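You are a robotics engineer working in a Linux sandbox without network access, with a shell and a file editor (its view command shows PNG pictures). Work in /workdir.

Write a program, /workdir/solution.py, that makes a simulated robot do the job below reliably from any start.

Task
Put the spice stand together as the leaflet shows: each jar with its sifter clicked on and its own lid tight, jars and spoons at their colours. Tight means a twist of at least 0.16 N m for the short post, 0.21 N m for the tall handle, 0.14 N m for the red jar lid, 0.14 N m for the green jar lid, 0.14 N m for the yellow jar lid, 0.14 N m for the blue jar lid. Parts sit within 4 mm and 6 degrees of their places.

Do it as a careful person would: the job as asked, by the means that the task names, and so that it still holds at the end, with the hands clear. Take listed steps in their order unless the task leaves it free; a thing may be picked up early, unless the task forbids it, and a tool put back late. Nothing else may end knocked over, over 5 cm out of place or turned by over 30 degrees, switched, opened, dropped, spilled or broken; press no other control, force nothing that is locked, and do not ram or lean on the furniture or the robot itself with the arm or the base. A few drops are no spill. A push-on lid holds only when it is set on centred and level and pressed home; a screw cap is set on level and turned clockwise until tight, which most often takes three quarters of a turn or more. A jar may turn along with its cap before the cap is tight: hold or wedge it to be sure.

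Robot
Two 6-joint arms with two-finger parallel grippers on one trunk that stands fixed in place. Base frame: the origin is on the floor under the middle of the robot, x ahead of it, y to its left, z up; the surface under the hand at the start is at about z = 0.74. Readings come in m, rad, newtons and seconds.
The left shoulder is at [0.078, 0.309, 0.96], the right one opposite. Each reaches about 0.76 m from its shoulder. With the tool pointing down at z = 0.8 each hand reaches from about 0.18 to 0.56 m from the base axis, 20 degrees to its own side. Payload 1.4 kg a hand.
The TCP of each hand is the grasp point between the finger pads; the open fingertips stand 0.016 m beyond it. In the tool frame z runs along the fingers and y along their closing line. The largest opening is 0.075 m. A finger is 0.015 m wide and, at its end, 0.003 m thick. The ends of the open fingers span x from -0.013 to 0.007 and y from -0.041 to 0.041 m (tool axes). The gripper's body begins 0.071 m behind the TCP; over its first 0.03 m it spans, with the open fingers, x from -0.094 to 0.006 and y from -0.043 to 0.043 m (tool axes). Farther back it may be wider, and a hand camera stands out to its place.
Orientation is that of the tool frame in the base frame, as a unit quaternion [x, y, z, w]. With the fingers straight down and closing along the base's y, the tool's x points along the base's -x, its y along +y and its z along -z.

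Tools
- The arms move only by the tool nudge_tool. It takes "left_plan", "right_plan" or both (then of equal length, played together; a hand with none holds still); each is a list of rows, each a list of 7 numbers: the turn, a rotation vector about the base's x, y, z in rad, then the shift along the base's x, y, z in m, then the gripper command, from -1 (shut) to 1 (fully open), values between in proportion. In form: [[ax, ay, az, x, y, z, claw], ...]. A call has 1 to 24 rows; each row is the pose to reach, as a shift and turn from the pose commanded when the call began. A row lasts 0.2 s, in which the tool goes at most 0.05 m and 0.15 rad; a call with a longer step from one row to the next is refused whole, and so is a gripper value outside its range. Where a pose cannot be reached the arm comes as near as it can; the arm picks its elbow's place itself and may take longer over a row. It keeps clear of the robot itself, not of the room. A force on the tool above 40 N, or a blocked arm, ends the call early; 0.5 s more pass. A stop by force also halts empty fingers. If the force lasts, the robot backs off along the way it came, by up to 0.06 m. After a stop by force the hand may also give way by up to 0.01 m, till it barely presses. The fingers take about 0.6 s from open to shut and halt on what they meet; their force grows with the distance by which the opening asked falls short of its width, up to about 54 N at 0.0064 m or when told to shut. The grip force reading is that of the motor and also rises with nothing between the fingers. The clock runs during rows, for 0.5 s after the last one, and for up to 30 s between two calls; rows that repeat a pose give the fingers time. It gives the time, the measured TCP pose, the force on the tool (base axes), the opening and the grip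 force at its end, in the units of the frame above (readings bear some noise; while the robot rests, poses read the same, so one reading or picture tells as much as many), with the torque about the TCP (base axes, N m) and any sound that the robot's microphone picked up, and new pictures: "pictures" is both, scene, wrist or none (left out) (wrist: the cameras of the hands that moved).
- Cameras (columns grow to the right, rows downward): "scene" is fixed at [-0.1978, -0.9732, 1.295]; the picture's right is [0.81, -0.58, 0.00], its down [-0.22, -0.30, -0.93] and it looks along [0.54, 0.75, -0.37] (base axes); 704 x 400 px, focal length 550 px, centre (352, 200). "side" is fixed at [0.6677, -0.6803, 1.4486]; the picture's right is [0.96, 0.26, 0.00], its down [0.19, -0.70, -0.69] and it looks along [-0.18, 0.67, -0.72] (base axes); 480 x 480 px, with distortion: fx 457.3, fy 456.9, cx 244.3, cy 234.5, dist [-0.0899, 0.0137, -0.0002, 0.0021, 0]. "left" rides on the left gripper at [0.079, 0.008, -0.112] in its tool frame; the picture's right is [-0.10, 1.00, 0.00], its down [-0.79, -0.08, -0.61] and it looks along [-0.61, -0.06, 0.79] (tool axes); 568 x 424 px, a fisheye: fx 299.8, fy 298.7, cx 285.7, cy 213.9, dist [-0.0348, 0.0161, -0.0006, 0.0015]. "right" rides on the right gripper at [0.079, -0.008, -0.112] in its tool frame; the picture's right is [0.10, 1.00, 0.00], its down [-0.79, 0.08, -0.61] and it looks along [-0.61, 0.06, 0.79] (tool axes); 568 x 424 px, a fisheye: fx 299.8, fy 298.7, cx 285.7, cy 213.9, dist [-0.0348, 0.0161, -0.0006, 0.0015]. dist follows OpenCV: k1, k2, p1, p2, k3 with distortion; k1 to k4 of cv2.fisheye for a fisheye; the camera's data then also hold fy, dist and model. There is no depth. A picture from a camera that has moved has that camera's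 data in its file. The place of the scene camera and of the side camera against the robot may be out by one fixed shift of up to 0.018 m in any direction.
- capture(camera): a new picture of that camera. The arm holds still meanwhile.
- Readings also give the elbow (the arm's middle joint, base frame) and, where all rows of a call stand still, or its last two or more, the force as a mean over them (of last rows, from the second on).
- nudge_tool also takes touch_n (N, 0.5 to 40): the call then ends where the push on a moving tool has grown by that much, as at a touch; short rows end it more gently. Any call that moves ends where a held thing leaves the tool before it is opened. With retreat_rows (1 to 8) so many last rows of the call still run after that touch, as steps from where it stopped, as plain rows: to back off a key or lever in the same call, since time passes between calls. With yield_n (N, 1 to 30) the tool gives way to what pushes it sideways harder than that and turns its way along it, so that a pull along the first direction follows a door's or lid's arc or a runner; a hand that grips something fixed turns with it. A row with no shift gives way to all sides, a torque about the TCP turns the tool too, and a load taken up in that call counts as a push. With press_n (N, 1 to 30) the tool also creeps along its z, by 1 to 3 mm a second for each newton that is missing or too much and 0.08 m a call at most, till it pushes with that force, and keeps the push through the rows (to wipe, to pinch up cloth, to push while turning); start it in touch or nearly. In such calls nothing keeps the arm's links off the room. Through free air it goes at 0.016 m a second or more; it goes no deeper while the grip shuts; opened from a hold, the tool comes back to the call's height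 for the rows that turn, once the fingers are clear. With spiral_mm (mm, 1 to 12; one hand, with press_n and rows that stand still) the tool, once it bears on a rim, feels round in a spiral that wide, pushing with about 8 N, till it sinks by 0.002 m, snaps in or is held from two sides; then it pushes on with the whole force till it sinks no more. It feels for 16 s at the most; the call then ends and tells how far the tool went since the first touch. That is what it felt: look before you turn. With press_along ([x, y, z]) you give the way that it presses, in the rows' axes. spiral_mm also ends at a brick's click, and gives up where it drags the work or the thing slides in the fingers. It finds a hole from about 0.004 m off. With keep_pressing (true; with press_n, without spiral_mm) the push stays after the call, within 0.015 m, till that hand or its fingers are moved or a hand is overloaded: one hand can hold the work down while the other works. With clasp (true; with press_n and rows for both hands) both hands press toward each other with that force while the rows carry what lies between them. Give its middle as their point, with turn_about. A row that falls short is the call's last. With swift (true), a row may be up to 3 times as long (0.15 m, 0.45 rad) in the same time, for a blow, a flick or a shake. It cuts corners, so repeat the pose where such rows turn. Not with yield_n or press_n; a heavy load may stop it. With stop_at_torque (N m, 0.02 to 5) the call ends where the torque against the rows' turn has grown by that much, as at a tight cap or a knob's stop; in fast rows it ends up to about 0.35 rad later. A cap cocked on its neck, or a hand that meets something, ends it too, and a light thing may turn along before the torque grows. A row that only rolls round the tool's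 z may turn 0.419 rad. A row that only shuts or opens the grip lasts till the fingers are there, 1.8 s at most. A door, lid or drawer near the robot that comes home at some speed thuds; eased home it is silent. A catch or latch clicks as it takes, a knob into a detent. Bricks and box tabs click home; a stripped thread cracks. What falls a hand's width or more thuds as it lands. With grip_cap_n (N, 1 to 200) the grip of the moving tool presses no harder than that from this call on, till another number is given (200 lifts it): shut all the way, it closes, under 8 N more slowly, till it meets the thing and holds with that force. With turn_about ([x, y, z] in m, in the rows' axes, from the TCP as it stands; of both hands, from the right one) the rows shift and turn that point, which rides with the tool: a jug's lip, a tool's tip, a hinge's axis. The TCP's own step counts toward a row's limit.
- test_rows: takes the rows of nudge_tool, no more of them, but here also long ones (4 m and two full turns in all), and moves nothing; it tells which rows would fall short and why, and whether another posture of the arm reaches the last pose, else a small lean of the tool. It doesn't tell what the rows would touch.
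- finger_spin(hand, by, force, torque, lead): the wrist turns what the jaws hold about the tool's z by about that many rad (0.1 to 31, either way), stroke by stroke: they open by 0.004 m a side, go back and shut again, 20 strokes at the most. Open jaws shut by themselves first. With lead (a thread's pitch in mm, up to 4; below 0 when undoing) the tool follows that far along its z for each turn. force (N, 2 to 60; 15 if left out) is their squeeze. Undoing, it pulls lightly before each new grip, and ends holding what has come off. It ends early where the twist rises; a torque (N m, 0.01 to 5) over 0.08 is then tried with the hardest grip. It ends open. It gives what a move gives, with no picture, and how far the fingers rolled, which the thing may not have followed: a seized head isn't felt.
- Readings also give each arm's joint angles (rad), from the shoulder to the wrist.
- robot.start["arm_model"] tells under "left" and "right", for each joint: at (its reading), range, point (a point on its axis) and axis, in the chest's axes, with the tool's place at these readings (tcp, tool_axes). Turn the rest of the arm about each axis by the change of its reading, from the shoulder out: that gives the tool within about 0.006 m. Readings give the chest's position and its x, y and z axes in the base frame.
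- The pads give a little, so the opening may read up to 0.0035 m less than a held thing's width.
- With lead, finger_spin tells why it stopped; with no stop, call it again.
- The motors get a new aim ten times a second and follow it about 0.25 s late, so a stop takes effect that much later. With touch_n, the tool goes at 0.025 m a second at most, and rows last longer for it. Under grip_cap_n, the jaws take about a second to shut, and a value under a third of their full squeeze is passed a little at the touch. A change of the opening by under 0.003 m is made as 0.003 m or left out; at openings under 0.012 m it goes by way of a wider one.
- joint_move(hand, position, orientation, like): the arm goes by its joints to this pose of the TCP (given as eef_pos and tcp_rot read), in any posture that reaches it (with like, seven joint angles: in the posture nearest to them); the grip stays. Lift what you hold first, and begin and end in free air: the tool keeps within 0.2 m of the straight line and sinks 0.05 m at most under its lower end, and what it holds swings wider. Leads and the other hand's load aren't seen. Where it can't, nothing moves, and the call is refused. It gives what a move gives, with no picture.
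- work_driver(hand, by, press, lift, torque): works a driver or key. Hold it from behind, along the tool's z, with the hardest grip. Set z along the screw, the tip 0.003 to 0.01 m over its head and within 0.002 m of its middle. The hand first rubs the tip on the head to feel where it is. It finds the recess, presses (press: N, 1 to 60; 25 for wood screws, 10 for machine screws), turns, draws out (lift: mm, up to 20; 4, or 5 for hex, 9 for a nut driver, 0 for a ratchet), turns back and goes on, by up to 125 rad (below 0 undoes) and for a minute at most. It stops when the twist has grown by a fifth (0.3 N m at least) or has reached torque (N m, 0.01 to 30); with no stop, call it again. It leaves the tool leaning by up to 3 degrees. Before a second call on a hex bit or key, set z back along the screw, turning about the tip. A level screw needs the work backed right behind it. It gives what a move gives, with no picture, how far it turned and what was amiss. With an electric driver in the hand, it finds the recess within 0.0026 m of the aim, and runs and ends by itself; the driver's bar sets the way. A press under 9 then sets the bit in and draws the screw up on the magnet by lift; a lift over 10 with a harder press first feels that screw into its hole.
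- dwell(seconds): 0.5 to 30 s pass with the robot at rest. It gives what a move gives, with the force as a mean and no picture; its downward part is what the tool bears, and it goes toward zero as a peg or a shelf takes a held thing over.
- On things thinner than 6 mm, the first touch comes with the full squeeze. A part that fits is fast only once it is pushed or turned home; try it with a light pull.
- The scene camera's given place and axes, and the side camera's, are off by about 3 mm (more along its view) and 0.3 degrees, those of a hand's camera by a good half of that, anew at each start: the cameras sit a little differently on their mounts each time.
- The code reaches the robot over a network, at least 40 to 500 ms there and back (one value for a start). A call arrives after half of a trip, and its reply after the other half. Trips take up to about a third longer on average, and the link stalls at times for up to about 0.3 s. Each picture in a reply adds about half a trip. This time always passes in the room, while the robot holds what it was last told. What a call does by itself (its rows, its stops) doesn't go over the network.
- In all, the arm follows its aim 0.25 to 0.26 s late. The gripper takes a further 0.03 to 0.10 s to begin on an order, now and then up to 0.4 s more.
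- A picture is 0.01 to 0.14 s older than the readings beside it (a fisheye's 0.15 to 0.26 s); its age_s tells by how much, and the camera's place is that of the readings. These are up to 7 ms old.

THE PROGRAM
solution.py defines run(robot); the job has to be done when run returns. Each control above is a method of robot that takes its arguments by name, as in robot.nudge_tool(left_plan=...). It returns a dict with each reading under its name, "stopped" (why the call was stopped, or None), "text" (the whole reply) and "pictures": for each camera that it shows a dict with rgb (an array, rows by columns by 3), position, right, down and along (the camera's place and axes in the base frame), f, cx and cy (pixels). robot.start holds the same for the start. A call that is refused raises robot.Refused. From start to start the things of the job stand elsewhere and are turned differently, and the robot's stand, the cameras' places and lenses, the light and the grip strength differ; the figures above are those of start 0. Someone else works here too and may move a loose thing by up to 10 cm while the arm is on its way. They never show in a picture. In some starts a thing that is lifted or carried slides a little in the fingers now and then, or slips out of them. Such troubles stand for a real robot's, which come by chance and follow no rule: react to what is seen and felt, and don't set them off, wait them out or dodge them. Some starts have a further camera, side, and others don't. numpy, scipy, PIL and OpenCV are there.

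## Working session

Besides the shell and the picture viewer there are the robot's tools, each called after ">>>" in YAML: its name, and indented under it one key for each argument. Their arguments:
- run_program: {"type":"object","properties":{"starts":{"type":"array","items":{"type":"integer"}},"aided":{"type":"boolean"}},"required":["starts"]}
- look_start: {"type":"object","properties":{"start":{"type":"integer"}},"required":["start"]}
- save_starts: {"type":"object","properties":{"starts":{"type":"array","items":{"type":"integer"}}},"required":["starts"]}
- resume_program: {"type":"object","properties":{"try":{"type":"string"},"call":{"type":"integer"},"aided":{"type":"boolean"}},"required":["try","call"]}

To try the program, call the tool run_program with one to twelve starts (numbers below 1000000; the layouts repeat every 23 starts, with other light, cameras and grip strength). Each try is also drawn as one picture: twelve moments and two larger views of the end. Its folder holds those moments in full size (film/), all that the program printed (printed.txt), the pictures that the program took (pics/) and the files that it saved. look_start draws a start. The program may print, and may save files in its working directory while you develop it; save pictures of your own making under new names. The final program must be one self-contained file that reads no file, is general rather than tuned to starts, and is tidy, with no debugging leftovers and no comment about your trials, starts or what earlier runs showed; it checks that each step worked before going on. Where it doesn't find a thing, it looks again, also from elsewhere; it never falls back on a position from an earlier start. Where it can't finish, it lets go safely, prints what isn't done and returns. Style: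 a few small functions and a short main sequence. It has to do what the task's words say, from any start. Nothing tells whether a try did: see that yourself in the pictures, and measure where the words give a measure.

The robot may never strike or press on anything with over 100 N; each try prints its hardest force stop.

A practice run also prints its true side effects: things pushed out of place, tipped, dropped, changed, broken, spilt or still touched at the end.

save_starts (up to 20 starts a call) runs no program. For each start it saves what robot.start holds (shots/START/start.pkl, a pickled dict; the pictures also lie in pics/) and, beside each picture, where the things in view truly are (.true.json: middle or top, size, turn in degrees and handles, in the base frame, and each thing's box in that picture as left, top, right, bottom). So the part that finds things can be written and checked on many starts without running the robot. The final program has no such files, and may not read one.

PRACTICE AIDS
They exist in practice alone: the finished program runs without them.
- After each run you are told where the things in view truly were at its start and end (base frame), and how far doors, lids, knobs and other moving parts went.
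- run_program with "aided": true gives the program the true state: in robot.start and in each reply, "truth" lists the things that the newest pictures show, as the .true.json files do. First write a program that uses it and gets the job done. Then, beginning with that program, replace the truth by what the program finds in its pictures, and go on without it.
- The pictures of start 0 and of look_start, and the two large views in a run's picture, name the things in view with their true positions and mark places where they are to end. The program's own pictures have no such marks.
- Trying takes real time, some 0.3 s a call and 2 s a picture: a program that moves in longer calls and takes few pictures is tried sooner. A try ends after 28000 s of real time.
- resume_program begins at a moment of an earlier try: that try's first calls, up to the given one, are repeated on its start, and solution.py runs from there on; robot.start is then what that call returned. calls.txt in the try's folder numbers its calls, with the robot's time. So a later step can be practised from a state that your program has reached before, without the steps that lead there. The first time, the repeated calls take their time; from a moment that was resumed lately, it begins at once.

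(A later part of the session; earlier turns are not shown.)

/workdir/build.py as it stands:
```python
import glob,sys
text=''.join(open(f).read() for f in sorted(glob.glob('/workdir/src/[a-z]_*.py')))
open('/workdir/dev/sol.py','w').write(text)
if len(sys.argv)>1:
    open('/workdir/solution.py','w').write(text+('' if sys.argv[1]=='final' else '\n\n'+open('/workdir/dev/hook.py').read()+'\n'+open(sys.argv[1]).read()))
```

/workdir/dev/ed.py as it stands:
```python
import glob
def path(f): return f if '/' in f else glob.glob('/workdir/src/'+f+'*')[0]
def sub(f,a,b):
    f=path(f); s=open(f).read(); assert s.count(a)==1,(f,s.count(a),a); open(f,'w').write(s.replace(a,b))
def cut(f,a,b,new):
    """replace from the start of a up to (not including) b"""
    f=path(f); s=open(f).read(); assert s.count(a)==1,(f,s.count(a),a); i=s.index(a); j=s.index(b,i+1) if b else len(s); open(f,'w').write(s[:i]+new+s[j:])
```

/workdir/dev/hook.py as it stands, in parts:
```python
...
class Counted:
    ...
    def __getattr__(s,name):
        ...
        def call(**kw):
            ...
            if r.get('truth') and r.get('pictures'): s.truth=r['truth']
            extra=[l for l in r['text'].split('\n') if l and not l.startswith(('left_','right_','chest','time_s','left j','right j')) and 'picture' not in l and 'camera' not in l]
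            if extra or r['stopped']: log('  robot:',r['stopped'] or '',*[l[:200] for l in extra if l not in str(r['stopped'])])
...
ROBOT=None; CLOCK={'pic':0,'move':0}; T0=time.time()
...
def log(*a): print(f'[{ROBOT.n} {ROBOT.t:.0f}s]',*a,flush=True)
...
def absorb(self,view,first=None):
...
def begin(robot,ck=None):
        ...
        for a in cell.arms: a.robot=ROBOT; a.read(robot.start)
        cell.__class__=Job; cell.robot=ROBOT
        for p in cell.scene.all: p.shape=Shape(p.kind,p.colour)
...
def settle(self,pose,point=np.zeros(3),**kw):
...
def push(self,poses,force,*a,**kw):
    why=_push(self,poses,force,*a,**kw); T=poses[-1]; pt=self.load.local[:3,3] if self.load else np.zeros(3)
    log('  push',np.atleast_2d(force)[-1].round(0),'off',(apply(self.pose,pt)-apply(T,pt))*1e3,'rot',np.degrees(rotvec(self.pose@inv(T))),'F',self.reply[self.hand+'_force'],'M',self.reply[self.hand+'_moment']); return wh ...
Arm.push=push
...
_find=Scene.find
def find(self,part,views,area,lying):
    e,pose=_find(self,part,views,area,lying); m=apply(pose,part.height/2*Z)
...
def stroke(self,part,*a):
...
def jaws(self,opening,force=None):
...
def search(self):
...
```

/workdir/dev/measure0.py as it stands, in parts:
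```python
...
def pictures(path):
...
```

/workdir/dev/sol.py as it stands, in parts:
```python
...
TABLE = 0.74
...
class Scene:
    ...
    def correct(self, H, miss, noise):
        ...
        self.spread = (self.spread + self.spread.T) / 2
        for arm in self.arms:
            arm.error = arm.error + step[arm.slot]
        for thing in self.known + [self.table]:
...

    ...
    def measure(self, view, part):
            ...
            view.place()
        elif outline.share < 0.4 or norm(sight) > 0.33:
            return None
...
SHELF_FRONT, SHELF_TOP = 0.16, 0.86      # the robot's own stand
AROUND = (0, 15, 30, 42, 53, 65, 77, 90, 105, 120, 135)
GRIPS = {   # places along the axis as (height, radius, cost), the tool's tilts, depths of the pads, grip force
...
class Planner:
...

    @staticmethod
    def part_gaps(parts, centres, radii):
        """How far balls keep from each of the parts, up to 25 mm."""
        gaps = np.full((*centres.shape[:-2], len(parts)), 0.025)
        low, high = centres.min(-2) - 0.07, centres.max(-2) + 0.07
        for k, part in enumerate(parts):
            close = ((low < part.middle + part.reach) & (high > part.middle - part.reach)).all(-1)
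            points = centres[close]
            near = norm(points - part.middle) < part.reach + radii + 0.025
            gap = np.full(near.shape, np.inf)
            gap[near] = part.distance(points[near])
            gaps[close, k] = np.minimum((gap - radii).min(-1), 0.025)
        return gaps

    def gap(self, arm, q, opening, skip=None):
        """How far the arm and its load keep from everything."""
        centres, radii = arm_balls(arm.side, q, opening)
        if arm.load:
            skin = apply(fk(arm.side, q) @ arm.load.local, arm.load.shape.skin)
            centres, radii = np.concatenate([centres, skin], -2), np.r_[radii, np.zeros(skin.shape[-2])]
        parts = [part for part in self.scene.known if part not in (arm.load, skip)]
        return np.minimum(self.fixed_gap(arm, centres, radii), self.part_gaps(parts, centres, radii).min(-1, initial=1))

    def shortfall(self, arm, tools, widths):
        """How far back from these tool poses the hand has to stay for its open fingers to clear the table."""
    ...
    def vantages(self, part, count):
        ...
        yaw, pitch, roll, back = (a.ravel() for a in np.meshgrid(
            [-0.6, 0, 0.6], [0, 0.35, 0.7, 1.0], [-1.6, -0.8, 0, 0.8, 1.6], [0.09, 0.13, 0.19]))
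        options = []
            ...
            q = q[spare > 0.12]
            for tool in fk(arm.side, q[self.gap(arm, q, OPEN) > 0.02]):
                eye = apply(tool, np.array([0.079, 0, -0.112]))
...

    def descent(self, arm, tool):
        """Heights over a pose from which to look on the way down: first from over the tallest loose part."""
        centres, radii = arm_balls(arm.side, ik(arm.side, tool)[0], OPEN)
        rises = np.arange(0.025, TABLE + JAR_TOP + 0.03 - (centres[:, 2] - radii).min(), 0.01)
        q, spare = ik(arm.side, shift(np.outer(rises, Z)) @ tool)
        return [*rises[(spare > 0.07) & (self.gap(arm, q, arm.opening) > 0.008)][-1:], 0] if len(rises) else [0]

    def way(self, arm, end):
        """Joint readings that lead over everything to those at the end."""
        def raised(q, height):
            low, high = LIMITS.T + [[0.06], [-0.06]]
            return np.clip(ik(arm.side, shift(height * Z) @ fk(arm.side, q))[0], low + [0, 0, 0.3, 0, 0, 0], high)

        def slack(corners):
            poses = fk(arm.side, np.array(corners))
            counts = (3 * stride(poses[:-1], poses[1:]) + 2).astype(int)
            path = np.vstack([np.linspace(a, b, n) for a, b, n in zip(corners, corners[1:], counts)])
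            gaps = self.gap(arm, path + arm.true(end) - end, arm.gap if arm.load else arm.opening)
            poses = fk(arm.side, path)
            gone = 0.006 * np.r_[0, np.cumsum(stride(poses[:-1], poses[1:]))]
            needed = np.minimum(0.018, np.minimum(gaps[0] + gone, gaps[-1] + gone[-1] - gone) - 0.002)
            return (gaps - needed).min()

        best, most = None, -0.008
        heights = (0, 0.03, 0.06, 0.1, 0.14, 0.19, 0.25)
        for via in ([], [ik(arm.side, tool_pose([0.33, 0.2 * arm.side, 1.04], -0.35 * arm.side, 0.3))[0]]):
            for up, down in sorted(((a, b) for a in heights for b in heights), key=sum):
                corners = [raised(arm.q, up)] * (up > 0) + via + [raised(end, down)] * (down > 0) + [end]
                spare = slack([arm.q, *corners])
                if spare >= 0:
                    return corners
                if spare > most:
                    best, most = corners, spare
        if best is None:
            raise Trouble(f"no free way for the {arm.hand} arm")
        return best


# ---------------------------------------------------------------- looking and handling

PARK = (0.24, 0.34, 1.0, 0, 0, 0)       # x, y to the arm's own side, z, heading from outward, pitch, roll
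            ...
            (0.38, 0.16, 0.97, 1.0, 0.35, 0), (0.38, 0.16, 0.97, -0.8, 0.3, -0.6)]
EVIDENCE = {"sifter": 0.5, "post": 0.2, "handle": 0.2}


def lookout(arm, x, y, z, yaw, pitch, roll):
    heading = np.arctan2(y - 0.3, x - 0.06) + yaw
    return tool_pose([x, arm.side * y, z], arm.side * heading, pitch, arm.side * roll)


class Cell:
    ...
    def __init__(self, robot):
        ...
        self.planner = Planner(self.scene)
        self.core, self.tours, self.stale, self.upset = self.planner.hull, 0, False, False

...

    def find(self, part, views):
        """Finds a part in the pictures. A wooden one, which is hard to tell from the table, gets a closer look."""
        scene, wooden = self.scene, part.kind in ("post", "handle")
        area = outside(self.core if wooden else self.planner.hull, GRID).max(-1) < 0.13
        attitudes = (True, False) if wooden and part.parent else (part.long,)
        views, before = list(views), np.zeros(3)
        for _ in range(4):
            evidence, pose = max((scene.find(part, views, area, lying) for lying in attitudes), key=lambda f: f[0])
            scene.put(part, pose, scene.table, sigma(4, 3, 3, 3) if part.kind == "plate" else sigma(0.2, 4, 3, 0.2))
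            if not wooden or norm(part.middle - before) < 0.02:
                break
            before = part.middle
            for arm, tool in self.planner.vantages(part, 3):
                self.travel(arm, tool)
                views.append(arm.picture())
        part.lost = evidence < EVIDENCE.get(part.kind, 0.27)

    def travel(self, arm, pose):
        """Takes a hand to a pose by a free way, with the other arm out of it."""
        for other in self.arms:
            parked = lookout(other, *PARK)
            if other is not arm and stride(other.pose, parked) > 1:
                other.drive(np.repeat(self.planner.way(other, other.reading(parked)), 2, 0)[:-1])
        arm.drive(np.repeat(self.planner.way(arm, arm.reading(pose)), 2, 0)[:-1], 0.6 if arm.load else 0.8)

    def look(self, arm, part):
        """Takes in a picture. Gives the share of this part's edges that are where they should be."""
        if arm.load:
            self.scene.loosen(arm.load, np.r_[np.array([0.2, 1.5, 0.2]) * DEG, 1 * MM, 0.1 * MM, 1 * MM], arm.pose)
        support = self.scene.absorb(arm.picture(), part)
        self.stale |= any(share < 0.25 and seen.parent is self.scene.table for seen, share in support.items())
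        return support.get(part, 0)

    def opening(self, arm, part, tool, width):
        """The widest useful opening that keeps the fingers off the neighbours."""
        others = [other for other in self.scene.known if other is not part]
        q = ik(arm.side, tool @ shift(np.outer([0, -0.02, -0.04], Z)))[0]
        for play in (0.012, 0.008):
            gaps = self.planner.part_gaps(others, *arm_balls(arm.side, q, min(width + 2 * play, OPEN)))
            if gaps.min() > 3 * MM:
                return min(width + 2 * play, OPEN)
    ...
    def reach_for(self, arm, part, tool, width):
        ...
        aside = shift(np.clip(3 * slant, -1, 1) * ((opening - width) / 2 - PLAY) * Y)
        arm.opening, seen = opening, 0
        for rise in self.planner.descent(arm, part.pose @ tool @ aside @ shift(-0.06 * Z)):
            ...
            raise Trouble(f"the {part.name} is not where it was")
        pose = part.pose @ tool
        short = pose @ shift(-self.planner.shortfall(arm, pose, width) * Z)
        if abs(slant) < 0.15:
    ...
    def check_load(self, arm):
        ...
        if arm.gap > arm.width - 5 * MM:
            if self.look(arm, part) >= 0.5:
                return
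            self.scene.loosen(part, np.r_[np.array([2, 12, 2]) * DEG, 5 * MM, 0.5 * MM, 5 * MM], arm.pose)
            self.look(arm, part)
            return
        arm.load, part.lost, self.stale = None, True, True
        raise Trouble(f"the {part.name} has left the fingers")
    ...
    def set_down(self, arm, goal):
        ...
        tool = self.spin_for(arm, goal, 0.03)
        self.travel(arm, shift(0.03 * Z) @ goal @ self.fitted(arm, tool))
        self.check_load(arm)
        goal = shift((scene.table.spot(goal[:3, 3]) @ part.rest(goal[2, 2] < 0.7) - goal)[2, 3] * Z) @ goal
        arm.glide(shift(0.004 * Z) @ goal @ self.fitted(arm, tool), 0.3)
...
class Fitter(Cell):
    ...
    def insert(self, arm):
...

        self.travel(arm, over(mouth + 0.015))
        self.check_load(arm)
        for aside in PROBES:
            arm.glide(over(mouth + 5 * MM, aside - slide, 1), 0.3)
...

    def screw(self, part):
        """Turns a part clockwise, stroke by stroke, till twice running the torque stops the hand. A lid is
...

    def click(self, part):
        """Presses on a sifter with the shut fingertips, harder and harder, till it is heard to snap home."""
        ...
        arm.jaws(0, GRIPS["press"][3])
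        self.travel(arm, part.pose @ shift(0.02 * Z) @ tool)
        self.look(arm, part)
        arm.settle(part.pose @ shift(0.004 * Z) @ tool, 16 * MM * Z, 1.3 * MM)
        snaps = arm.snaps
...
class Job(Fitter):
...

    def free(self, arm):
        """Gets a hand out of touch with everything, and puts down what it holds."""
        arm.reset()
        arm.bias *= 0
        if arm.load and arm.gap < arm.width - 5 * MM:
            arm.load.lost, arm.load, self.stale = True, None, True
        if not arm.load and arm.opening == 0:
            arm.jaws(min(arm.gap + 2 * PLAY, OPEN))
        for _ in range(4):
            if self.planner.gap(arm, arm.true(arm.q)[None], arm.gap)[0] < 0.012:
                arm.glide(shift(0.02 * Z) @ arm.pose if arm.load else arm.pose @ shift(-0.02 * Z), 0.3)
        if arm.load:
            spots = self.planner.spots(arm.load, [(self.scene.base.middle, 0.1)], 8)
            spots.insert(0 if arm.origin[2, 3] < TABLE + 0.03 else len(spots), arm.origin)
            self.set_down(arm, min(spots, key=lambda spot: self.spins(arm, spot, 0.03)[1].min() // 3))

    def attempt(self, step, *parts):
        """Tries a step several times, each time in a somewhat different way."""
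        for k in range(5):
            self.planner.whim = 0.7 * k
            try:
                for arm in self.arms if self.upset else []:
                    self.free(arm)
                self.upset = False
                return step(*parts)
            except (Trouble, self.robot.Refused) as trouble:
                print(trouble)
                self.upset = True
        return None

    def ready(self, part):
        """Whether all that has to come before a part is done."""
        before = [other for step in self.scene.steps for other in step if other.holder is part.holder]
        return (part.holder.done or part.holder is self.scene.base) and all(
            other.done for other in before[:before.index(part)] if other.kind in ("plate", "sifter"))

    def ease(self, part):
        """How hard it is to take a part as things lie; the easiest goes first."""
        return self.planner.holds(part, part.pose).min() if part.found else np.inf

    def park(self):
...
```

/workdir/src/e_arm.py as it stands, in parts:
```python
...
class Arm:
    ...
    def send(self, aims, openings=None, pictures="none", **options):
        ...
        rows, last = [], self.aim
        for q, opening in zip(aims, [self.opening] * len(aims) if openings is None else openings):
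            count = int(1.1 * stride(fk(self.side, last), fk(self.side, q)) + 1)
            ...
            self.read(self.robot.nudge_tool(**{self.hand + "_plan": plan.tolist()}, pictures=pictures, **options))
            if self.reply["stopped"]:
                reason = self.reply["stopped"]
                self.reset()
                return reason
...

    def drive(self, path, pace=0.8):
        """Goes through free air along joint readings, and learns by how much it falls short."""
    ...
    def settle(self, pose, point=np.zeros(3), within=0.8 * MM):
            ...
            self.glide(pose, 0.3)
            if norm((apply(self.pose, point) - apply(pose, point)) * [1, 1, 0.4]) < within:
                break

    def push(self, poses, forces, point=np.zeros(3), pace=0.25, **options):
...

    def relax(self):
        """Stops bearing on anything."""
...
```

```bash
cd /workdir && python3 - <<'E'
import sys; sys.path.insert(0,'dev')
from ed import *
sub('d_',"elif outline.share < 0.4 or norm(sight) > 0.33:","elif outline.share < 0.4:")
# arm
sub('e_',"for q, opening in zip(aims, [self.opening] * len(aims) if openings is None else openings):",
 "for q, opening in zip(np.clip(aims, *LIMITS.T), openings or [self.opening] * len(aims)):")
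sub('e_','''            if self.reply["stopped"]:
                reason = self.reply["stopped"]
                self.reset()''','''            if reason := self.reply["stopped"] or "out of reach" * ("out of reach" in self.reply["text"]):
                self.reset()''')
sub('e_','''    def relax(self):''','''    def feel(self):
        """Feels round for a hole under the held part, and pushes the part in."""
        self.send([self.aim] * 3, press_n=5, spiral_mm=5, press_along=[0, 0, -1])
        self.reset()

    def moment(self, axis):
        """The torque that the hand meets about an upright axis through this point."""
        force, moment = (np.array(self.reply[f"{self.hand}_{key}"]) for key in ("force", "moment"))
        return (moment + np.cross(self.pose[:3, 3] - axis, force))[2]

    def relax(self):''')
# planner
sub('f_',"AROUND = (","SKY = TABLE + JAR_TOP + 0.015            # over this height nothing that lies loose can be met\nAROUND = (")
cut('f_','    def gap(self','    def shortfall','''    @staticmethod
    def balls(arm, q, opening):
        """Centres and radii of the arm and its load."""
        centres, radii = arm_balls(arm.side, q, opening)
        if not arm.load:
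            return centres, radii
        skin = apply(fk(arm.side, q) @ arm.load.local, arm.load.shape.skin)
        return np.concatenate([centres, skin], -2), np.r_[radii, np.zeros(skin.shape[-2])]

    def gap(self, arm, q, opening):
        """How far the arm and its load keep from everything."""
        centres, radii = self.balls(arm, q, opening)
        gaps = self.part_gaps([part for part in self.scene.known if part is not arm.load], centres, radii)
        return np.minimum(self.fixed_gap(arm, centres, radii), gaps.min(-1, initial=1))

    def depth(self, arm, q):
        """How far the arm or its load reaches down under the SKY."""
        centres, radii = self.balls(arm, q, OPEN)
        return np.maximum(SKY - (centres[..., 2] - radii).min(-1), 0)

''')
sub('f_',"[0.09, 0.13, 0.19]))","[0.09, 0.12, 0.15, 0.19, 0.23]))")
sub('f_',"q[self.gap(arm, q, OPEN) > 0.02]","q[(self.gap(arm, q, OPEN) > 0.02) & (self.depth(arm, q) == 0)]")
cut('f_','    def descent(self',None,'''    def descent(self, arm, tool):
        """Heights over a pose from which to look on the way down: first from the SKY, then from the pose."""
        rises = np.arange(0.02, self.depth(arm, ik(arm.side, tool)[0]) + 0.015, 0.01)
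        q, spare = ik(arm.side, shift(np.outer(rises, Z)) @ tool)
        clear = self.gap(arm, q, arm.gap if arm.load else arm.opening) > 0.008
        return [*rises[(spare > 0.07) & clear][-1:], 0]

    def way(self, arm, end):
        """Joint readings that lead over everything to those at the end, and keep a jar upright."""
        offset = arm.true(end) - end

        def solve(poses):
            return np.clip(ik(arm.side, poses)[0], LIMITS[:, 0] + [0.06, 0.06, 0.36, 0.06, 0.06, 0.06], LIMITS[:, 1] - 0.06)

        def leg(a, b):
            path = np.linspace(a, b, int(2 * stride(fk(arm.side, a), fk(arm.side, b)) + 2))
            if arm.load and arm.load.kind == "jar":
                tools = fk(arm.side, path[1:-1])
                up = (fk(arm.side, path[1:-1] + offset) @ arm.load.local)[:, :3, 2]
                path[1:-1] = solve(frame(turn(np.cross(up, Z)) @ tools[:, :3, :3], tools[:, :3, 3])) if len(up) else 0
            return path

        def slack(path):
            gaps, poses = self.gap(arm, path + offset, arm.gap if arm.load else arm.opening), fk(arm.side, path)
            gone = 0.006 * np.r_[0, np.cumsum(stride(poses[:-1], poses[1:]))]
            return (gaps - np.minimum(0.018, np.minimum(gaps[0] + gone, gaps[-1] + gone[-1] - gone) - 0.002)).min()

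        best, most = None, -0.008
        A, B = fk(arm.side, arm.q), fk(arm.side, end)
        across = stride(shift((B - A)[2, 3] * Z) @ A, B) > 1
        ups, downs = (np.array([0, 0.03, 0.06, 0.1, 0.15]) + across * self.depth(arm, q + offset) for q in (arm.q, end))
        for via in ([], [solve(tool_pose([0.33, 0.2 * arm.side, 1.04], -0.35 * arm.side, 0.3))]):
            for up, down in sorted(((a, b) for a in ups for b in downs), key=sum):
                corners = [arm.q] + [solve(shift(up * Z) @ A)] * int(up > 0) + via
                corners += [solve(shift(down * Z) @ B)] * int(down > 0) + [end]
                path = np.vstack([leg(a, b) for a, b in zip(corners, corners[1:])])
                if (spare := slack(path)) >= 0:
                    return path[1:]
                if spare > most:
                    best, most = path[1:], spare
        if best is None:
            raise Trouble(f"no free way for the {arm.hand} arm")
        return best
''')
E
grep -n "gap(" src/*.py | grep -v "def \|fixed_gap\|part_gaps"
```

```text
src/f_plan.py:261:            for tool in fk(arm.side, q[(self.gap(arm, q, OPEN) > 0.02) & (self.depth(arm, q) == 0)]):
src/f_plan.py:277:        clear = self.gap(arm, q, arm.gap if arm.load else arm.opening) > 0.008
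src/f_plan.py:296:            gaps, poses = self.gap(arm, path + offset, arm.gap if arm.load else arm.opening), fk(arm.side, path)
src/h_job.py:190:            if self.planner.gap(arm, arm.true(arm.q)[None], arm.gap)[0] < 0.012:
```

```bash
cd /workdir && python3 - <<'E'
import sys; sys.path.insert(0,'dev')
from ed import *
cut('f_','        def solve(poses):','        def slack(path)','''        def solve(poses):
            low, high = LIMITS.T + [[0.06], [-0.06]]
            return np.clip(ik(arm.side, poses)[0], low + [0, 0, 0.3, 0, 0, 0], high)

        def leg(a, b):
            rows = int(stride(fk(arm.side, a), fk(arm.side, b)) / (0.55 if arm.load else 0.72) + 1)
            path = np.linspace(a, b, 2 * rows + 1)
            if arm.load and arm.load.kind == "jar":
                tools = fk(arm.side, path[1:-1])
                up = (fk(arm.side, path[1:-1] + offset) @ arm.load.local)[:, :3, 2]
                path[1:-1] = solve(frame(turn(np.cross(up, Z)) @ tools[:, :3, :3], tools[:, :3, 3]))
            return path

''')
cut('f_','                path = np.vstack([leg(a, b)','        if best is None','''                legs = [leg(a, b) for a, b in zip(corners, corners[1:])]
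                if (spare := slack(np.vstack(legs))) > most:
                    best, most = np.vstack([path[::2] for path in legs])[1:], spare
                if spare >= 0:
                    return best
''')
cut('g_','EVIDENCE =','\n\n\ndef lookout','')
sub('g_',"-0.6)]\n\n\n\ndef","-0.6)]\n\n\ndef")
sub('g_',"self.core, self.tours, self.stale, self.upset = self.planner.hull, 0, False, False",
 "self.core, self.tours = self.planner.hull, 0\n        self.suspects, self.stale, self.upset = set(), False, False")
sub('g_','''        for arm in self.arms:
            for place in LOOKOUTS:''','''        for arm in self.arms:
            for place in [] if arm.load else LOOKOUTS:''')
cut('g_','    def find(self','    def opening(self','''    def find(self, part, views):
        """Finds a part in the pictures."""
        if part.kind in ("post", "handle"):
            return self.find_wooden(part, views)
        evidence, pose = self.scene.find(part, views, outside(self.planner.hull, GRID).max(-1) < 0.13, part.long)
        self.scene.put(part, pose, self.scene.table, sigma(4, 3, 3, 3) if part.kind == "plate" else sigma(0.2, 4, 3, 0.2))
        part.lost = evidence < (0.5 if part.kind == "sifter" else 0.27)

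    def find_wooden(self, part, views):
        """Wood is hard to tell from the table: looks closely at each likely place, and tries the part both ways round."""
        scene, area = self.scene, outside(self.core, GRID).max(-1) < 0.13
        attitudes = (True, False) if part.parent else (True,)
        for _ in range(4):
            _, pose = max((scene.find(part, views, area, lying) for lying in attitudes), key=lambda f: f[0])
            scene.put(part, pose, scene.table, sigma(0.2, 6, 8, 0.2))
            middle, close = shift(part.middle), []
            for arm, tool in self.planner.vantages(part, 3):
                self.travel(arm, tool)
                close.append(arm.picture())
            part.lost = True
            for view in close:
                scene.absorb(view)
            rated = [(0, pose), (0, middle @ about(Z, np.pi) @ inv(middle) @ pose)]
            for doubt in (sigma(0, 6, 8, 0), sigma(0, 2, 2, 0)):
                rated = [scene.rate(part, pose, close, doubt) for _, pose in rated]
            scene.put(part, scene.settled(part, max(rated, key=lambda f: f[0])[1]), scene.table, sigma(0.2, 4, 3, 0.2))
            if sum(scene.absorb(view, part).get(part, 0.45) - 0.5 for view in close) > 0:
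                return
            part.lost = True
            area &= norm((GRID - middle[:3, 3])[..., :2]) > 0.025

    def travel(self, arm, pose):
        """Takes a hand to a pose by a free way, with the other arm out of it."""
        for other in self.arms:
            parked = lookout(other, *PARK)
            if other.load:
                parked = frame(other.pose[:3, :3], parked[:3, 3] + 0.05 * X)
            if other is not arm and stride(other.pose, parked) > 1:
                other.drive(self.planner.way(other, other.reading(parked)))
        arm.drive(self.planner.way(arm, arm.reading(pose)))

    def look(self, arm, part):
        """Takes in a picture, and notes loose parts that seem gone. Gives the share of this part's edges that
        are where they should be."""
        if arm.load:
            self.scene.loosen(arm.load, np.r_[np.array([0.2, 1.5, 0.2]) * DEG, 1 * MM, 0.1 * MM, 1 * MM], arm.pose)
        support = self.scene.absorb(arm.picture(), part)
        gone = {seen for seen, share in support.items() if share < 0.25 and seen.parent is self.scene.table
                and norm(seen.middle - arm.pose[:3, 3]) < (0.35 if seen.kind == "jar" else 0.15)}
        self.stale |= not gone <= self.suspects
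        self.suspects |= gone
        return support.get(part, 0)

    def descend(self, arm, part, pose):
        """Comes down to the pose that the function gives, once a look from above has shown that all is as it was."""
        seen = 0
        for rise in self.planner.descent(arm, pose()):
            self.travel(arm, shift(rise * Z) @ pose())
            seen = self.check_load(arm) if arm.load else self.look(arm, part)
            if self.stale:
                raise Trouble("something has been moved")
        return seen

''')
cut('g_','        arm.opening, seen = opening, 0','        pose = part.pose @ tool\n','''        arm.opening = opening
        seen = self.descend(arm, part, lambda: part.pose @ tool @ aside @ shift(-0.06 * Z))
        arm.glide(part.pose @ tool @ aside @ shift(-0.02 * Z))
        if max(seen, self.look(arm, part)) < 0.45:
            part.lost, part.seated = True, False
            raise Trouble(f"the {part.name} is not where it was")
''')
sub('g_','''            if self.look(arm, part) >= 0.5:
                return
            self.scene.loosen(part, np.r_[np.array([2, 12, 2]) * DEG, 5 * MM, 0.5 * MM, 5 * MM], arm.pose)
            self.look(arm, part)
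            return
''','''            if (seen := self.look(arm, part)) >= 0.5:
                return seen
            self.scene.loosen(part, np.r_[np.array([2, 12, 2]) * DEG, 5 * MM, 0.5 * MM, 5 * MM], arm.pose)
            return self.look(arm, part)
''')
sub('g_','''        self.travel(arm, shift(0.03 * Z) @ goal @ self.fitted(arm, tool))
        self.check_load(arm)
''','''        self.descend(arm, part, lambda: shift(0.03 * Z) @ goal @ self.fitted(arm, tool))
''')
sub('e_',"def drive(self, path, pace=0.8):","def drive(self, path, pace=0.9):")
sub('h_','''        self.travel(arm, over(mouth + 0.015))
        self.check_load(arm)
''','''        self.descend(arm, part, lambda: over(mouth + 0.015))
''')
sub('h_','''        self.travel(arm, part.pose @ shift(0.02 * Z) @ tool)
        self.look(arm, part)
''','''        self.descend(arm, part, lambda: part.pose @ shift(0.02 * Z) @ tool)
''')
cut('h_','    def screw(self','    def click(self','''    def wind(self, arm, part, tool, span):
        """Turns the gripped part clockwise by up to this angle. Gives the angle reached, and whether the part has
        stood up to the torque that makes it tight."""
        tight, pitch, _, press = THREADS[part.kind]
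        angles = np.arange(0, span + 8 * DEG, 0.5 * DEG)
        sinks = np.minimum(angles * pitch / (2 * np.pi), max((part.local - part.seat)[2, 3], 0))
        path = part.pose @ shift(np.outer(-sinks, Z)) @ about(Z, -angles) @ tool
        point, end = apply(inv(tool), tool[2, 3] * Z), len(path) - 16

        def reached():
            return norm(rotvec(inv(path) @ arm.pose)).argmin()

        def holds():
            for _ in range(2):
                if arm.push(path[[min(reached() + 5, len(path) - 1)]], -press * Z, point):
                    raise Trouble(f"the {part.name} cannot be turned")
                if arm.moment(part.middle) < 0.6 * tight + 0.05:
                    return False
            return arm.moment(part.middle) > tight + 0.1

        firm = holds()
        for _ in range(8):
            if firm or reached() > end - 12:
                break
            stopped = arm.push(path[reached():end + 1:14][:22], -press * Z, point, stop_at_torque=0.13)
            firm = (stopped or arm.moment(part.middle) > tight) and holds()
        part.local = part.local @ shift(-sinks[reached()] * Z)
        return angles[reached()], firm

    def screw(self, part):
        """Turns a part clockwise, stroke by stroke, till it is tight. A lid is pressed down hard meanwhile,
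        so that its jar stays put."""
        arm, tool, width, span, cost = self.planner.stroke(part)
        if cost == np.inf:
            raise Trouble(f"no hand can turn the {part.name}")
        self.reach_for(arm, part, tool, width)
        opening, thread = arm.opening, THREADS[part.kind]
        for _ in range(int((FITS[part.kind].rest / thread.pitch + 1.5) * 2 * np.pi / span) + 3):
            arm.settle(part.pose @ tool, within=1.3 * MM)
            arm.jaws(0, thread.grip)
            if abs(arm.gap - width) > 4.5 * MM:
                raise Trouble(f"the {part.name} is not gripped well")
            angle, firm = self.wind(arm, part, tool, span)
            arm.relax()
            arm.jaws(opening)
            self.scene.loosen(part, sigma(0.3, 0, 0.1, 0.7))
            self.jostle(part)
            if firm:
                self.let_go(arm, width)
                return self.confirm(arm, part)
            back = np.linspace(-angle, 0, int(angle / (7 * DEG)) + 2)
            arm.drive([arm.reading(T) for T in part.pose @ about(Z, back) @ tool], 1)
            self.look(arm, part)
        part.seated = False
        raise Trouble(f"the {part.name} does not get tight")

''')
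cut('h_','    def free(self','    def ready(self','''    def free(self, arm):
        """Gets a hand out of touch with everything."""
        arm.reset()
        arm.bias *= 0
        if arm.load and arm.gap < arm.width - 5 * MM:
            arm.load.lost, arm.load, self.stale = True, None, True
        if not arm.load and arm.opening == 0:
            arm.jaws(min(arm.gap + 2 * PLAY, OPEN))
        for _ in range(4):
            if self.planner.gap(arm, arm.true(arm.q)[None], arm.gap)[0] < 0.012:
                arm.glide(shift(0.02 * Z) @ arm.pose if arm.load else arm.pose @ shift(-0.02 * Z), 0.3)

    def recover(self):
        """Frees the hands, finds what has moved, and puts down what is held."""
        for arm in self.arms:
            self.free(arm)
        if self.stale:
            self.search()
        for arm in self.arms:
            if arm.load:
                spots = self.planner.spots(arm.load, [(self.scene.base.middle, 0.1)], 8)
                spots.insert(0 if arm.origin[2, 3] < TABLE + 0.03 else len(spots), arm.origin)
                self.set_down(arm, min(spots, key=lambda spot: self.spins(arm, spot, 0.03)[1].min() // 3))
        self.upset = False

    def attempt(self, step, *parts):
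        """Tries a step several times, each time in a somewhat different way."""
        self.suspects = set()
        for k in range(7):
            self.planner.whim = 0.5 * k
            try:
                if self.upset:
                    self.recover()
                return step(*parts)
            except (Trouble, self.robot.Refused) as trouble:
                print(trouble)
                self.upset = True
        return None

''')
sub('dev/hook.py',"cell.__class__=Job; cell.robot=ROBOT","cell.__class__=Job; cell.robot=ROBOT; cell.suspects=set()")
sub('dev/hook.py',"'M',self.reply[self.hand+'_moment']); return why","'M',self.reply[self.hand+'_moment'],'%.2f'%self.moment(apply(self.pose,a[0] if a else pt))); return why")
E
python3 build.py
cat > solution.py <<'E'
import sys; sys.path.insert(0,'/workdir/dev')
from hook import *
import hook
def run(robot):
    c=begin(robot,'029_start9/ck_0207'); part=c.scene.post
    arm=c.fetch(part); mouth=12*MM
    tool=c.spin_for(arm,part.place@shift(5*MM*Z),0.022)
    tool=max([about(Z,a)@tool for a in (-.5,-.25,0,.25,.5)],key=lambda t:min(ik(arm.side,part.place@about(Z,a)@t)[1] for a in(0,.4)))
    ahead=unit(tool[:3,0]*[1,1,0]); side=np.cross(Z,ahead)
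    def over(h,aside=0,lean=0): return part.place@shift(h*Z+aside)@about(side,lean)@c.fitted(arm,tool)
    def at():
        p=(inv(part.place)@part.pose)[:3,3]; return np.array([p@ahead,p@side,p[2]])*1e3
    c.descend(arm,part,lambda:over(mouth+.015)); pt=part.local[:3,3]
    def out():
        arm.relax(); T=arm.pose; arm.glide(shift(.012*Z)@T,.2); arm.bias*=0
        if at()[2]<12:
            P=part.place; arm.push([P@shift(h*Z)@about(Z,a)@inv(P)@T for a,h in zip(np.linspace(0,.35,8),np.linspace(0,.004,8))],2*Z,pt); arm.glide(shift(.012*Z)@arm.pose,.2); log('UNDO',at()); arm.bias*=0
    offs=[(1.5,0),(0,1.5),(-1.5,0),(0,-1.5),(0,0)]
    for down,radius,sink in ((1,4,1),(2.5,6,0)):
      for a,b in offs:
        aside=(a*ahead+b*side)*MM
        arm.glide(over(mouth+6*MM,aside),.3); c.check_load(arm); pt=part.local[:3,3]
        arm.settle(over(mouth+2*MM,aside),pt)
        arm.push([over(mouth-sink*MM,aside)],-down*Z,pt); log('LANDED',at())
        t=np.linspace(0,1,44); S=polar(radius*MM*(.3+.7*t),t*5.5*2*np.pi)
        for half in (S[:22],S[22:]):
            arm.push([over(mouth-sink*MM,aside+s) for s in half],-down*Z,pt,1); log('DITHER',down,a,b,at())
            if at()[2]<9: break
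        out()
    for a,b in offs:
        aside=(a*ahead+b*side)*MM
        arm.glide(over(mouth+6*MM,aside),.3); c.check_load(arm)
        arm.settle(over(mouth+2*MM,aside),part.local[:3,3])
        arm.feel()
        log('SPIRAL',a,b,at()); out()
    log('base',c.scene.base.middle*1e3)
E
```

```text
(no output)
```

>>> resume_program:
  try: "029_start9"
  call: 207

```text
start 9: the program ran to its end; ended at 903 s after 228 calls; force stops 1, the hardest at 40 N; side effects: sc post is still touched; picture: runs/031_start9/film.png
truly, at the start (base frame, m): spice stand base middle [0.472, -0.079, 0.754], turned 87.0 degrees; holder plate middle [0.615, 0.13, 0.763], turned -90.0 degrees; paprika spice jar middle [0.321, -0.254, 0.785], turned -111.0 degrees; red measuring spoon middle [0.33, 0.157, 0.746], turned -180.0 degrees; sage spice jar middle [0.319, -0.179, 0.785], turned -107.0 degrees; green measuring spoon middle [0.389, 0.151, 0.746], turned -172.0 degrees; mustard spice jar middle [0.42, -0.241, 0.785], turned -57.0 degrees; yellow measuring spoon middle [0.438, 0.163, 0.745], turned 180.0 degrees; allspice spice jar middle [0.643, -0.191, 0.785], turned -51.0 degrees; blue measuring spoon middle [0.483, 0.139, 0.745], turned -176.0 degrees; short post middle [0.627, -0.086, 0.753], turned 45.0 degrees; tall handle middle [0.668, -0.283, 0.753], turned -73.0 degrees; white sifter middle [0.34, -0.032, 0.744], turned -11.0 degrees; red jar lid middle [0.502, -0.284, 0.75], turned 102.0 degrees; white sifter middle [0.326, 0.059, 0.744], turned 102.0 degrees; green jar lid middle [0.577, -0.288, 0.75], turned 149.0 degrees
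truly, at the end (base frame, m): spice stand base middle [0.473, -0.08, 0.754], turned 87.0 degrees; holder plate middle [0.615, 0.13, 0.763], turned -90.0 degrees; paprika spice jar middle [0.321, -0.254, 0.785], turned -111.0 degrees; red measuring spoon middle [0.33, 0.157, 0.746], turned -180.0 degrees; sage spice jar middle [0.319, -0.179, 0.785], turned -107.0 degrees; green measuring spoon middle [0.389, 0.151, 0.746], turned -172.0 degrees; mustard spice jar middle [0.42, -0.241, 0.785], turned -57.0 degrees; yellow measuring spoon middle [0.438, 0.163, 0.745], turned 180.0 degrees; allspice spice jar middle [0.643, -0.191, 0.785], turned -51.0 degrees; blue measuring spoon middle [0.483, 0.139, 0.745], turned -176.0 degrees; short post middle [0.455, -0.076, 0.806], turned 104.0 degrees; tall handle middle [0.668, -0.283, 0.753], turned -73.0 degrees; white sifter middle [0.34, -0.032, 0.744], turned -11.0 degrees; red jar lid middle [0.502, -0.284, 0.75], turned 102.0 degrees; white sifter middle [0.326, 0.059, 0.744], turned 102.0 degrees; green jar lid middle [0.577, -0.288, 0.75], turned 149.0 degrees
   -3.4  -0.1] spare -0.10
[414 852s]   robot: stopped in row 3 (left hand): the force on the tool passed its limit at 40 N (the readings are from after the stop); the commanded pose is now the measured one left hand out of reach, approached as far as the arm can: row 3 (row 3: the arm can't take that pose from this posture; short by 0.0 m and 0.0 rad) the left tool went since the first touch: [-0.0024, 0.0014, 0.006] stops so far: 1, the hardest at 40 N
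[415 853s]   robot:  stops so far: 1, the hardest at 40 N
[416 854s]   robot:  stops so far: 1, the hardest at 40 N
[416 854s] SPIRAL 0 -1.5 [  2.7 -14.4   5. ]
[417 855s]   robot:  stops so far: 1, the hardest at 40 N
[418 856s]   robot:  stops so far: 1, the hardest at 40 N
[419 860s]   robot:  stops so far: 1, the hardest at 40 N
[419 860s]   push [0. 0. 2.] off [ 1.7 -1.2  7.4] rot [-1.8 -1.3 -1.5] F [8.4, -1.7, -3.8] M [-0.03, 0.05, -0.07] -0.13
[420 861s]   robot:  stops so far: 1, the hardest at 40 N
[420 861s] UNDO [  8.  -14.9  21.4]
[421 864s]   robot:  stops so far: 1, the hardest at 40 N
[422 866s]   robot:  stops so far: 1, the hardest at 40 N
[422 866s]   look post 0.86 moved [-0.8  0.  -0.7] 0.3deg low: handle 0.33
[423 867s]   robot:  stops so far: 1, the hardest at 40 N
[424 868s]   robot:  stops so far: 1, the hardest at 40 N
[425 870s]   robot:  stops so far: 1, the hardest at 40 N
[426 871s]   robot:  stops so far: 1, the hardest at 40 N
[427 872s]   robot:  stops so far: 1, the hardest at 40 N
[428 874s]   robot:  stops so far: 1, the hardest at 40 N
[428 874s]   settle 6 [-19.8  10.7 -11. ] bias [  2.1  40.  -40.   40.   -1.3   0.2] spare -0.11
[429 894s]   robot:  left hand out of reach, approached as far as the arm can: row 3 (row 3: the arm can't take that pose from this posture; short by 0.0 m and 0.0 rad) the left tool went since the first touch: [0.0003, 0.0006, -0.0001] stops so far: 1, the hardest at 40 N
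[430 895s]   robot:  stops so far: 1, the hardest at 40 N
[431 896s]   robot:  stops so far: 1, the hardest at 40 N
[431 896s] SPIRAL 0 0 [ -0.6 -14.7   0.5]
[432 897s]   robot:  stops so far: 1, the hardest at 40 N
[433 898s]   robot:  stops so far: 1, the hardest at 40 N
[434 901s]   robot:  stops so far: 1, the hardest at 40 N
[434 901s]   push [0. 0. 2.] off [ 1.  -3.   6.8] rot [-1.9 -0.2 -0.5] F [5.1, -1.0, -2.5] M [-0.03, 0.03, -0.06] -0.10
[435 902s]   robot:  stops so far: 1, the hardest at 40 N
[435 902s] UNDO [  7.4 -16.8  16.3]
[435 902s] base [472.  -80.3 759.6]
```

```bash
cd /workdir && grep -v "settle\|look\|push" $(ls -d runs/* | tail -1)/printed.txt | cut -c1-150 | head -75
```

```text
[207 412s] MOVE l post h30 tilt42 pitch50 incl15 -> up [0.48, -0.09] last
[218 429s]   grip 25.4 F 32
[232 455s] LANDED [  2.4 -26.1   1. ]
[233 460s] DITHER 1 1.5 0 [  2.2 -24.5   0.6]
[237 467s] UNDO [ 12.5 -18.6  21.1]
[246 480s] LANDED [ -0.8 -11.   16.6]
[247 486s] DITHER 1 0 1.5 [ -0.2 -13.8  11.9]
[248 491s] DITHER 1 0 1.5 [ -0.1 -20.9   3.6]
[259 505s] LANDED [ -2.2 -24.    2.9]
[260 511s] DITHER 1 -1.5 0 [ -1.1 -25.    3.3]
[264 517s] UNDO [ 12.9 -22.3  22.7]
[273 531s] LANDED [  0.6 -26.6  -0.5]
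[274 537s] DITHER 1 0 -1.5 [  0.2 -22.8  -0.2]
[278 544s] UNDO [  6.4 -13.9  25.2]
[287 556s] LANDED [ -0.5 -13.3  13.6]
[288 562s] DITHER 1 0 0 [  0.7 -13.4  12.9]
[289 567s] DITHER 1 0 0 [  0.8 -14.5  14. ]
[300 581s] LANDED [ -1.1 -32.3 -15.6]
[301 586s] DITHER 2.5 1.5 0 [ -2.7 -11.6  13.3]
[302 592s] DITHER 2.5 1.5 0 [ -2.3 -13.3  14.1]
[313 607s] LANDED [ -1.5 -21.8  -0.2]
[314 612s] DITHER 2.5 0 1.5 [ -4.5 -23.3   0.2]
[318 619s] UNDO [  5.4 -23.3  17.3]
[327 634s] LANDED [ -1.  -24.2   0.5]
[328 639s] DITHER 2.5 -1.5 0 [ -2.8 -23.8   0.5]
[332 646s] UNDO [  8.7 -25.4  18. ]
[341 660s] LANDED [  0.5 -24.8  -0. ]
[342 666s] DITHER 2.5 0 -1.5 [ -2.  -21.7   0.3]
[346 672s] UNDO [  9.3 -24.1  15.4]
[355 687s] LANDED [  0.2 -23.7   0.2]
[356 692s] DITHER 2.5 0 0 [ -2.8 -20.    0.6]
[360 699s] UNDO [  6.8 -21.5  17.6]
[369 732s]   robot:  left hand out of reach, approached as far as the arm can: row 3 (row 3: the arm can't take that pose from this posture; short by 
[371 734s] SPIRAL 1.5 0 [  3.1 -17.1   1.9]
[375 741s] UNDO [ 11.2 -20.6  16.3]
[384 774s]   robot:  left hand out of reach, approached as far as the arm can: row 3 (row 3: the arm can't take that pose from this posture; short by 
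[386 776s] SPIRAL 0 1.5 [ -0.4 -15.3   1. ]
[390 783s] UNDO [  6.9 -18.1  17.2]
[399 816s]   robot:  left hand out of reach, approached as far as the arm can: row 3 (row 3: the arm can't take that pose from this posture; short by 
[401 818s] SPIRAL -1.5 0 [ -3. -16.   4.]
[405 825s] UNDO [  5. -18.  23.]
[414 852s]   robot: stopped in row 3 (left hand): the force on the tool passed its limit at 40 N (the readings are from after the stop); the commanded
[415 853s]   robot:  stops so far: 1, the hardest at 40 N
[416 854s]   robot:  stops so far: 1, the hardest at 40 N
[416 854s] SPIRAL 0 -1.5 [  2.7 -14.4   5. ]
[417 855s]   robot:  stops so far: 1, the hardest at 40 N
[418 856s]   robot:  stops so far: 1, the hardest at 40 N
[419 860s]   robot:  stops so far: 1, the hardest at 40 N
[420 861s]   robot:  stops so far: 1, the hardest at 40 N
[420 861s] UNDO [  8.  -14.9  21.4]
[421 864s]   robot:  stops so far: 1, the hardest at 40 N
[422 866s]   robot:  stops so far: 1, the hardest at 40 N
[423 867s]   robot:  stops so far: 1, the hardest at 40 N
[424 868s]   robot:  stops so far: 1, the hardest at 40 N
[425 870s]   robot:  stops so far: 1, the hardest at 40 N
[426 871s]   robot:  stops so far: 1, the hardest at 40 N
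[427 872s]   robot:  stops so far: 1, the hardest at 40 N
[428 874s]   robot:  stops so far: 1, the hardest at 40 N
[429 894s]   robot:  left hand out of reach, approached as far as the arm can: row 3 (row 3: the arm can't take that pose from this posture; short by 
[430 895s]   robot:  stops so far: 1, the hardest at 40 N
[431 896s]   robot:  stops so far: 1, the hardest at 40 N
[431 896s] SPIRAL 0 0 [ -0.6 -14.7   0.5]
[432 897s]   robot:  stops so far: 1, the hardest at 40 N
[433 898s]   robot:  stops so far: 1, the hardest at 40 N
[434 901s]   robot:  stops so far: 1, the hardest at 40 N
[435 902s]   robot:  stops so far: 1, the hardest at 40 N
[435 902s] UNDO [  7.4 -16.8  16.3]
[435 902s] base [472.  -80.3 759.6]
```

```bash
cd /workdir && python3 - <<'E'
import sys; sys.path.insert(0,'dev')
from ed import *
sub('e_','''            if norm((apply(self.pose, point) - apply(pose, point)) * [1, 1, 0.4]) < within:
                break
''','''            if (miss := norm((apply(self.pose, point) - apply(pose, point)) * [1, 1, 0.4])) < within:
                break
        if miss > 5 * MM:
            raise Trouble(f"the {self.hand} hand does not get where it should")
''')
sub('dev/hook.py',"and 'picture' not in l and","and 'picture' not in l and 'stops so far' not in l and")
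E
python3 build.py
cat > solution.py <<'E'
import sys; sys.path.insert(0,'/workdir/dev')
from hook import *
import hook
def test(c,arm,part):
    mouth=12*MM
    tool=c.spin_for(arm,part.place@shift(5*MM*Z),0.022)
    ahead=unit(tool[:3,0]*[1,1,0]); side=np.cross(Z,ahead)
    def over(h,aside=0,lean=0): return part.place@shift(h*Z+aside)@about(side,lean)@c.fitted(arm,tool)
    def at():
        p=(inv(part.place)@part.pose)[:3,3]; return np.array([p@ahead,p@side,p[2]])*1e3
    c.descend(arm,part,lambda:over(mouth+.015)); pt=part.local[:3,3]
    def out():
        arm.relax(); T=arm.pose; arm.glide(shift(.012*Z)@T,.2); arm.bias*=0
        if at()[2]<13:
            P=part.place; arm.push([P@shift(h*Z)@about(Z,a)@inv(P)@T for a,h in zip(np.linspace(0,.2,6),np.linspace(0,.004,6))],2*Z,pt); arm.glide(shift(.012*Z)@arm.pose,.2); log('UNDO',at()); arm.bias*=0
    offs=[(1.5,0),(0,1.5),(-1.5,0),(0,-1.5)]
    for down,radius,sink in ((1,4,1),(2.5,6,0)):
      for a,b in offs:
        aside=(a*ahead+b*side)*MM
        arm.glide(over(mouth+6*MM,aside),.3); c.check_load(arm); pt=part.local[:3,3]
        arm.settle(over(mouth+2*MM,aside),pt)
        arm.push([over(mouth-sink*MM,aside)],-down*Z,pt); log('LANDED',at())
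        t=np.linspace(0,1,44); S=polar(radius*MM*(.3+.7*t),t*5.5*2*np.pi)
        for half in (S[:22],S[22:]):
            arm.push([over(mouth-sink*MM,aside+s) for s in half],-down*Z,pt,1); log('DITHER',down,a,b,at())
            if at()[2]<9: break
        out()
    for a,b in offs:
        aside=(a*ahead+b*side)*MM
        arm.glide(over(mouth+6*MM,aside),.3); c.check_load(arm)
        arm.settle(over(mouth+2*MM,aside),part.local[:3,3])
        arm.feel()
        log('SPIRAL',a,b,at()); out()
def run(robot):
    c=begin(robot,'029_start9/ck_0207'); part=c.scene.post
    arm=c.fetch(part)
    try: test(c,arm,part)
    except Trouble as e: log(e); c.free(arm)
    spots=[s for s in c.planner.spots(part,[(c.scene.base.middle,.1)],8) if s[2,2]>.7]
    c.set_down(arm,min(spots,key=lambda s:c.spins(arm,s,.03)[1].min()))
    arm=c.fetch(part); test(c,arm,part)
E
```

```text
(no output)
```

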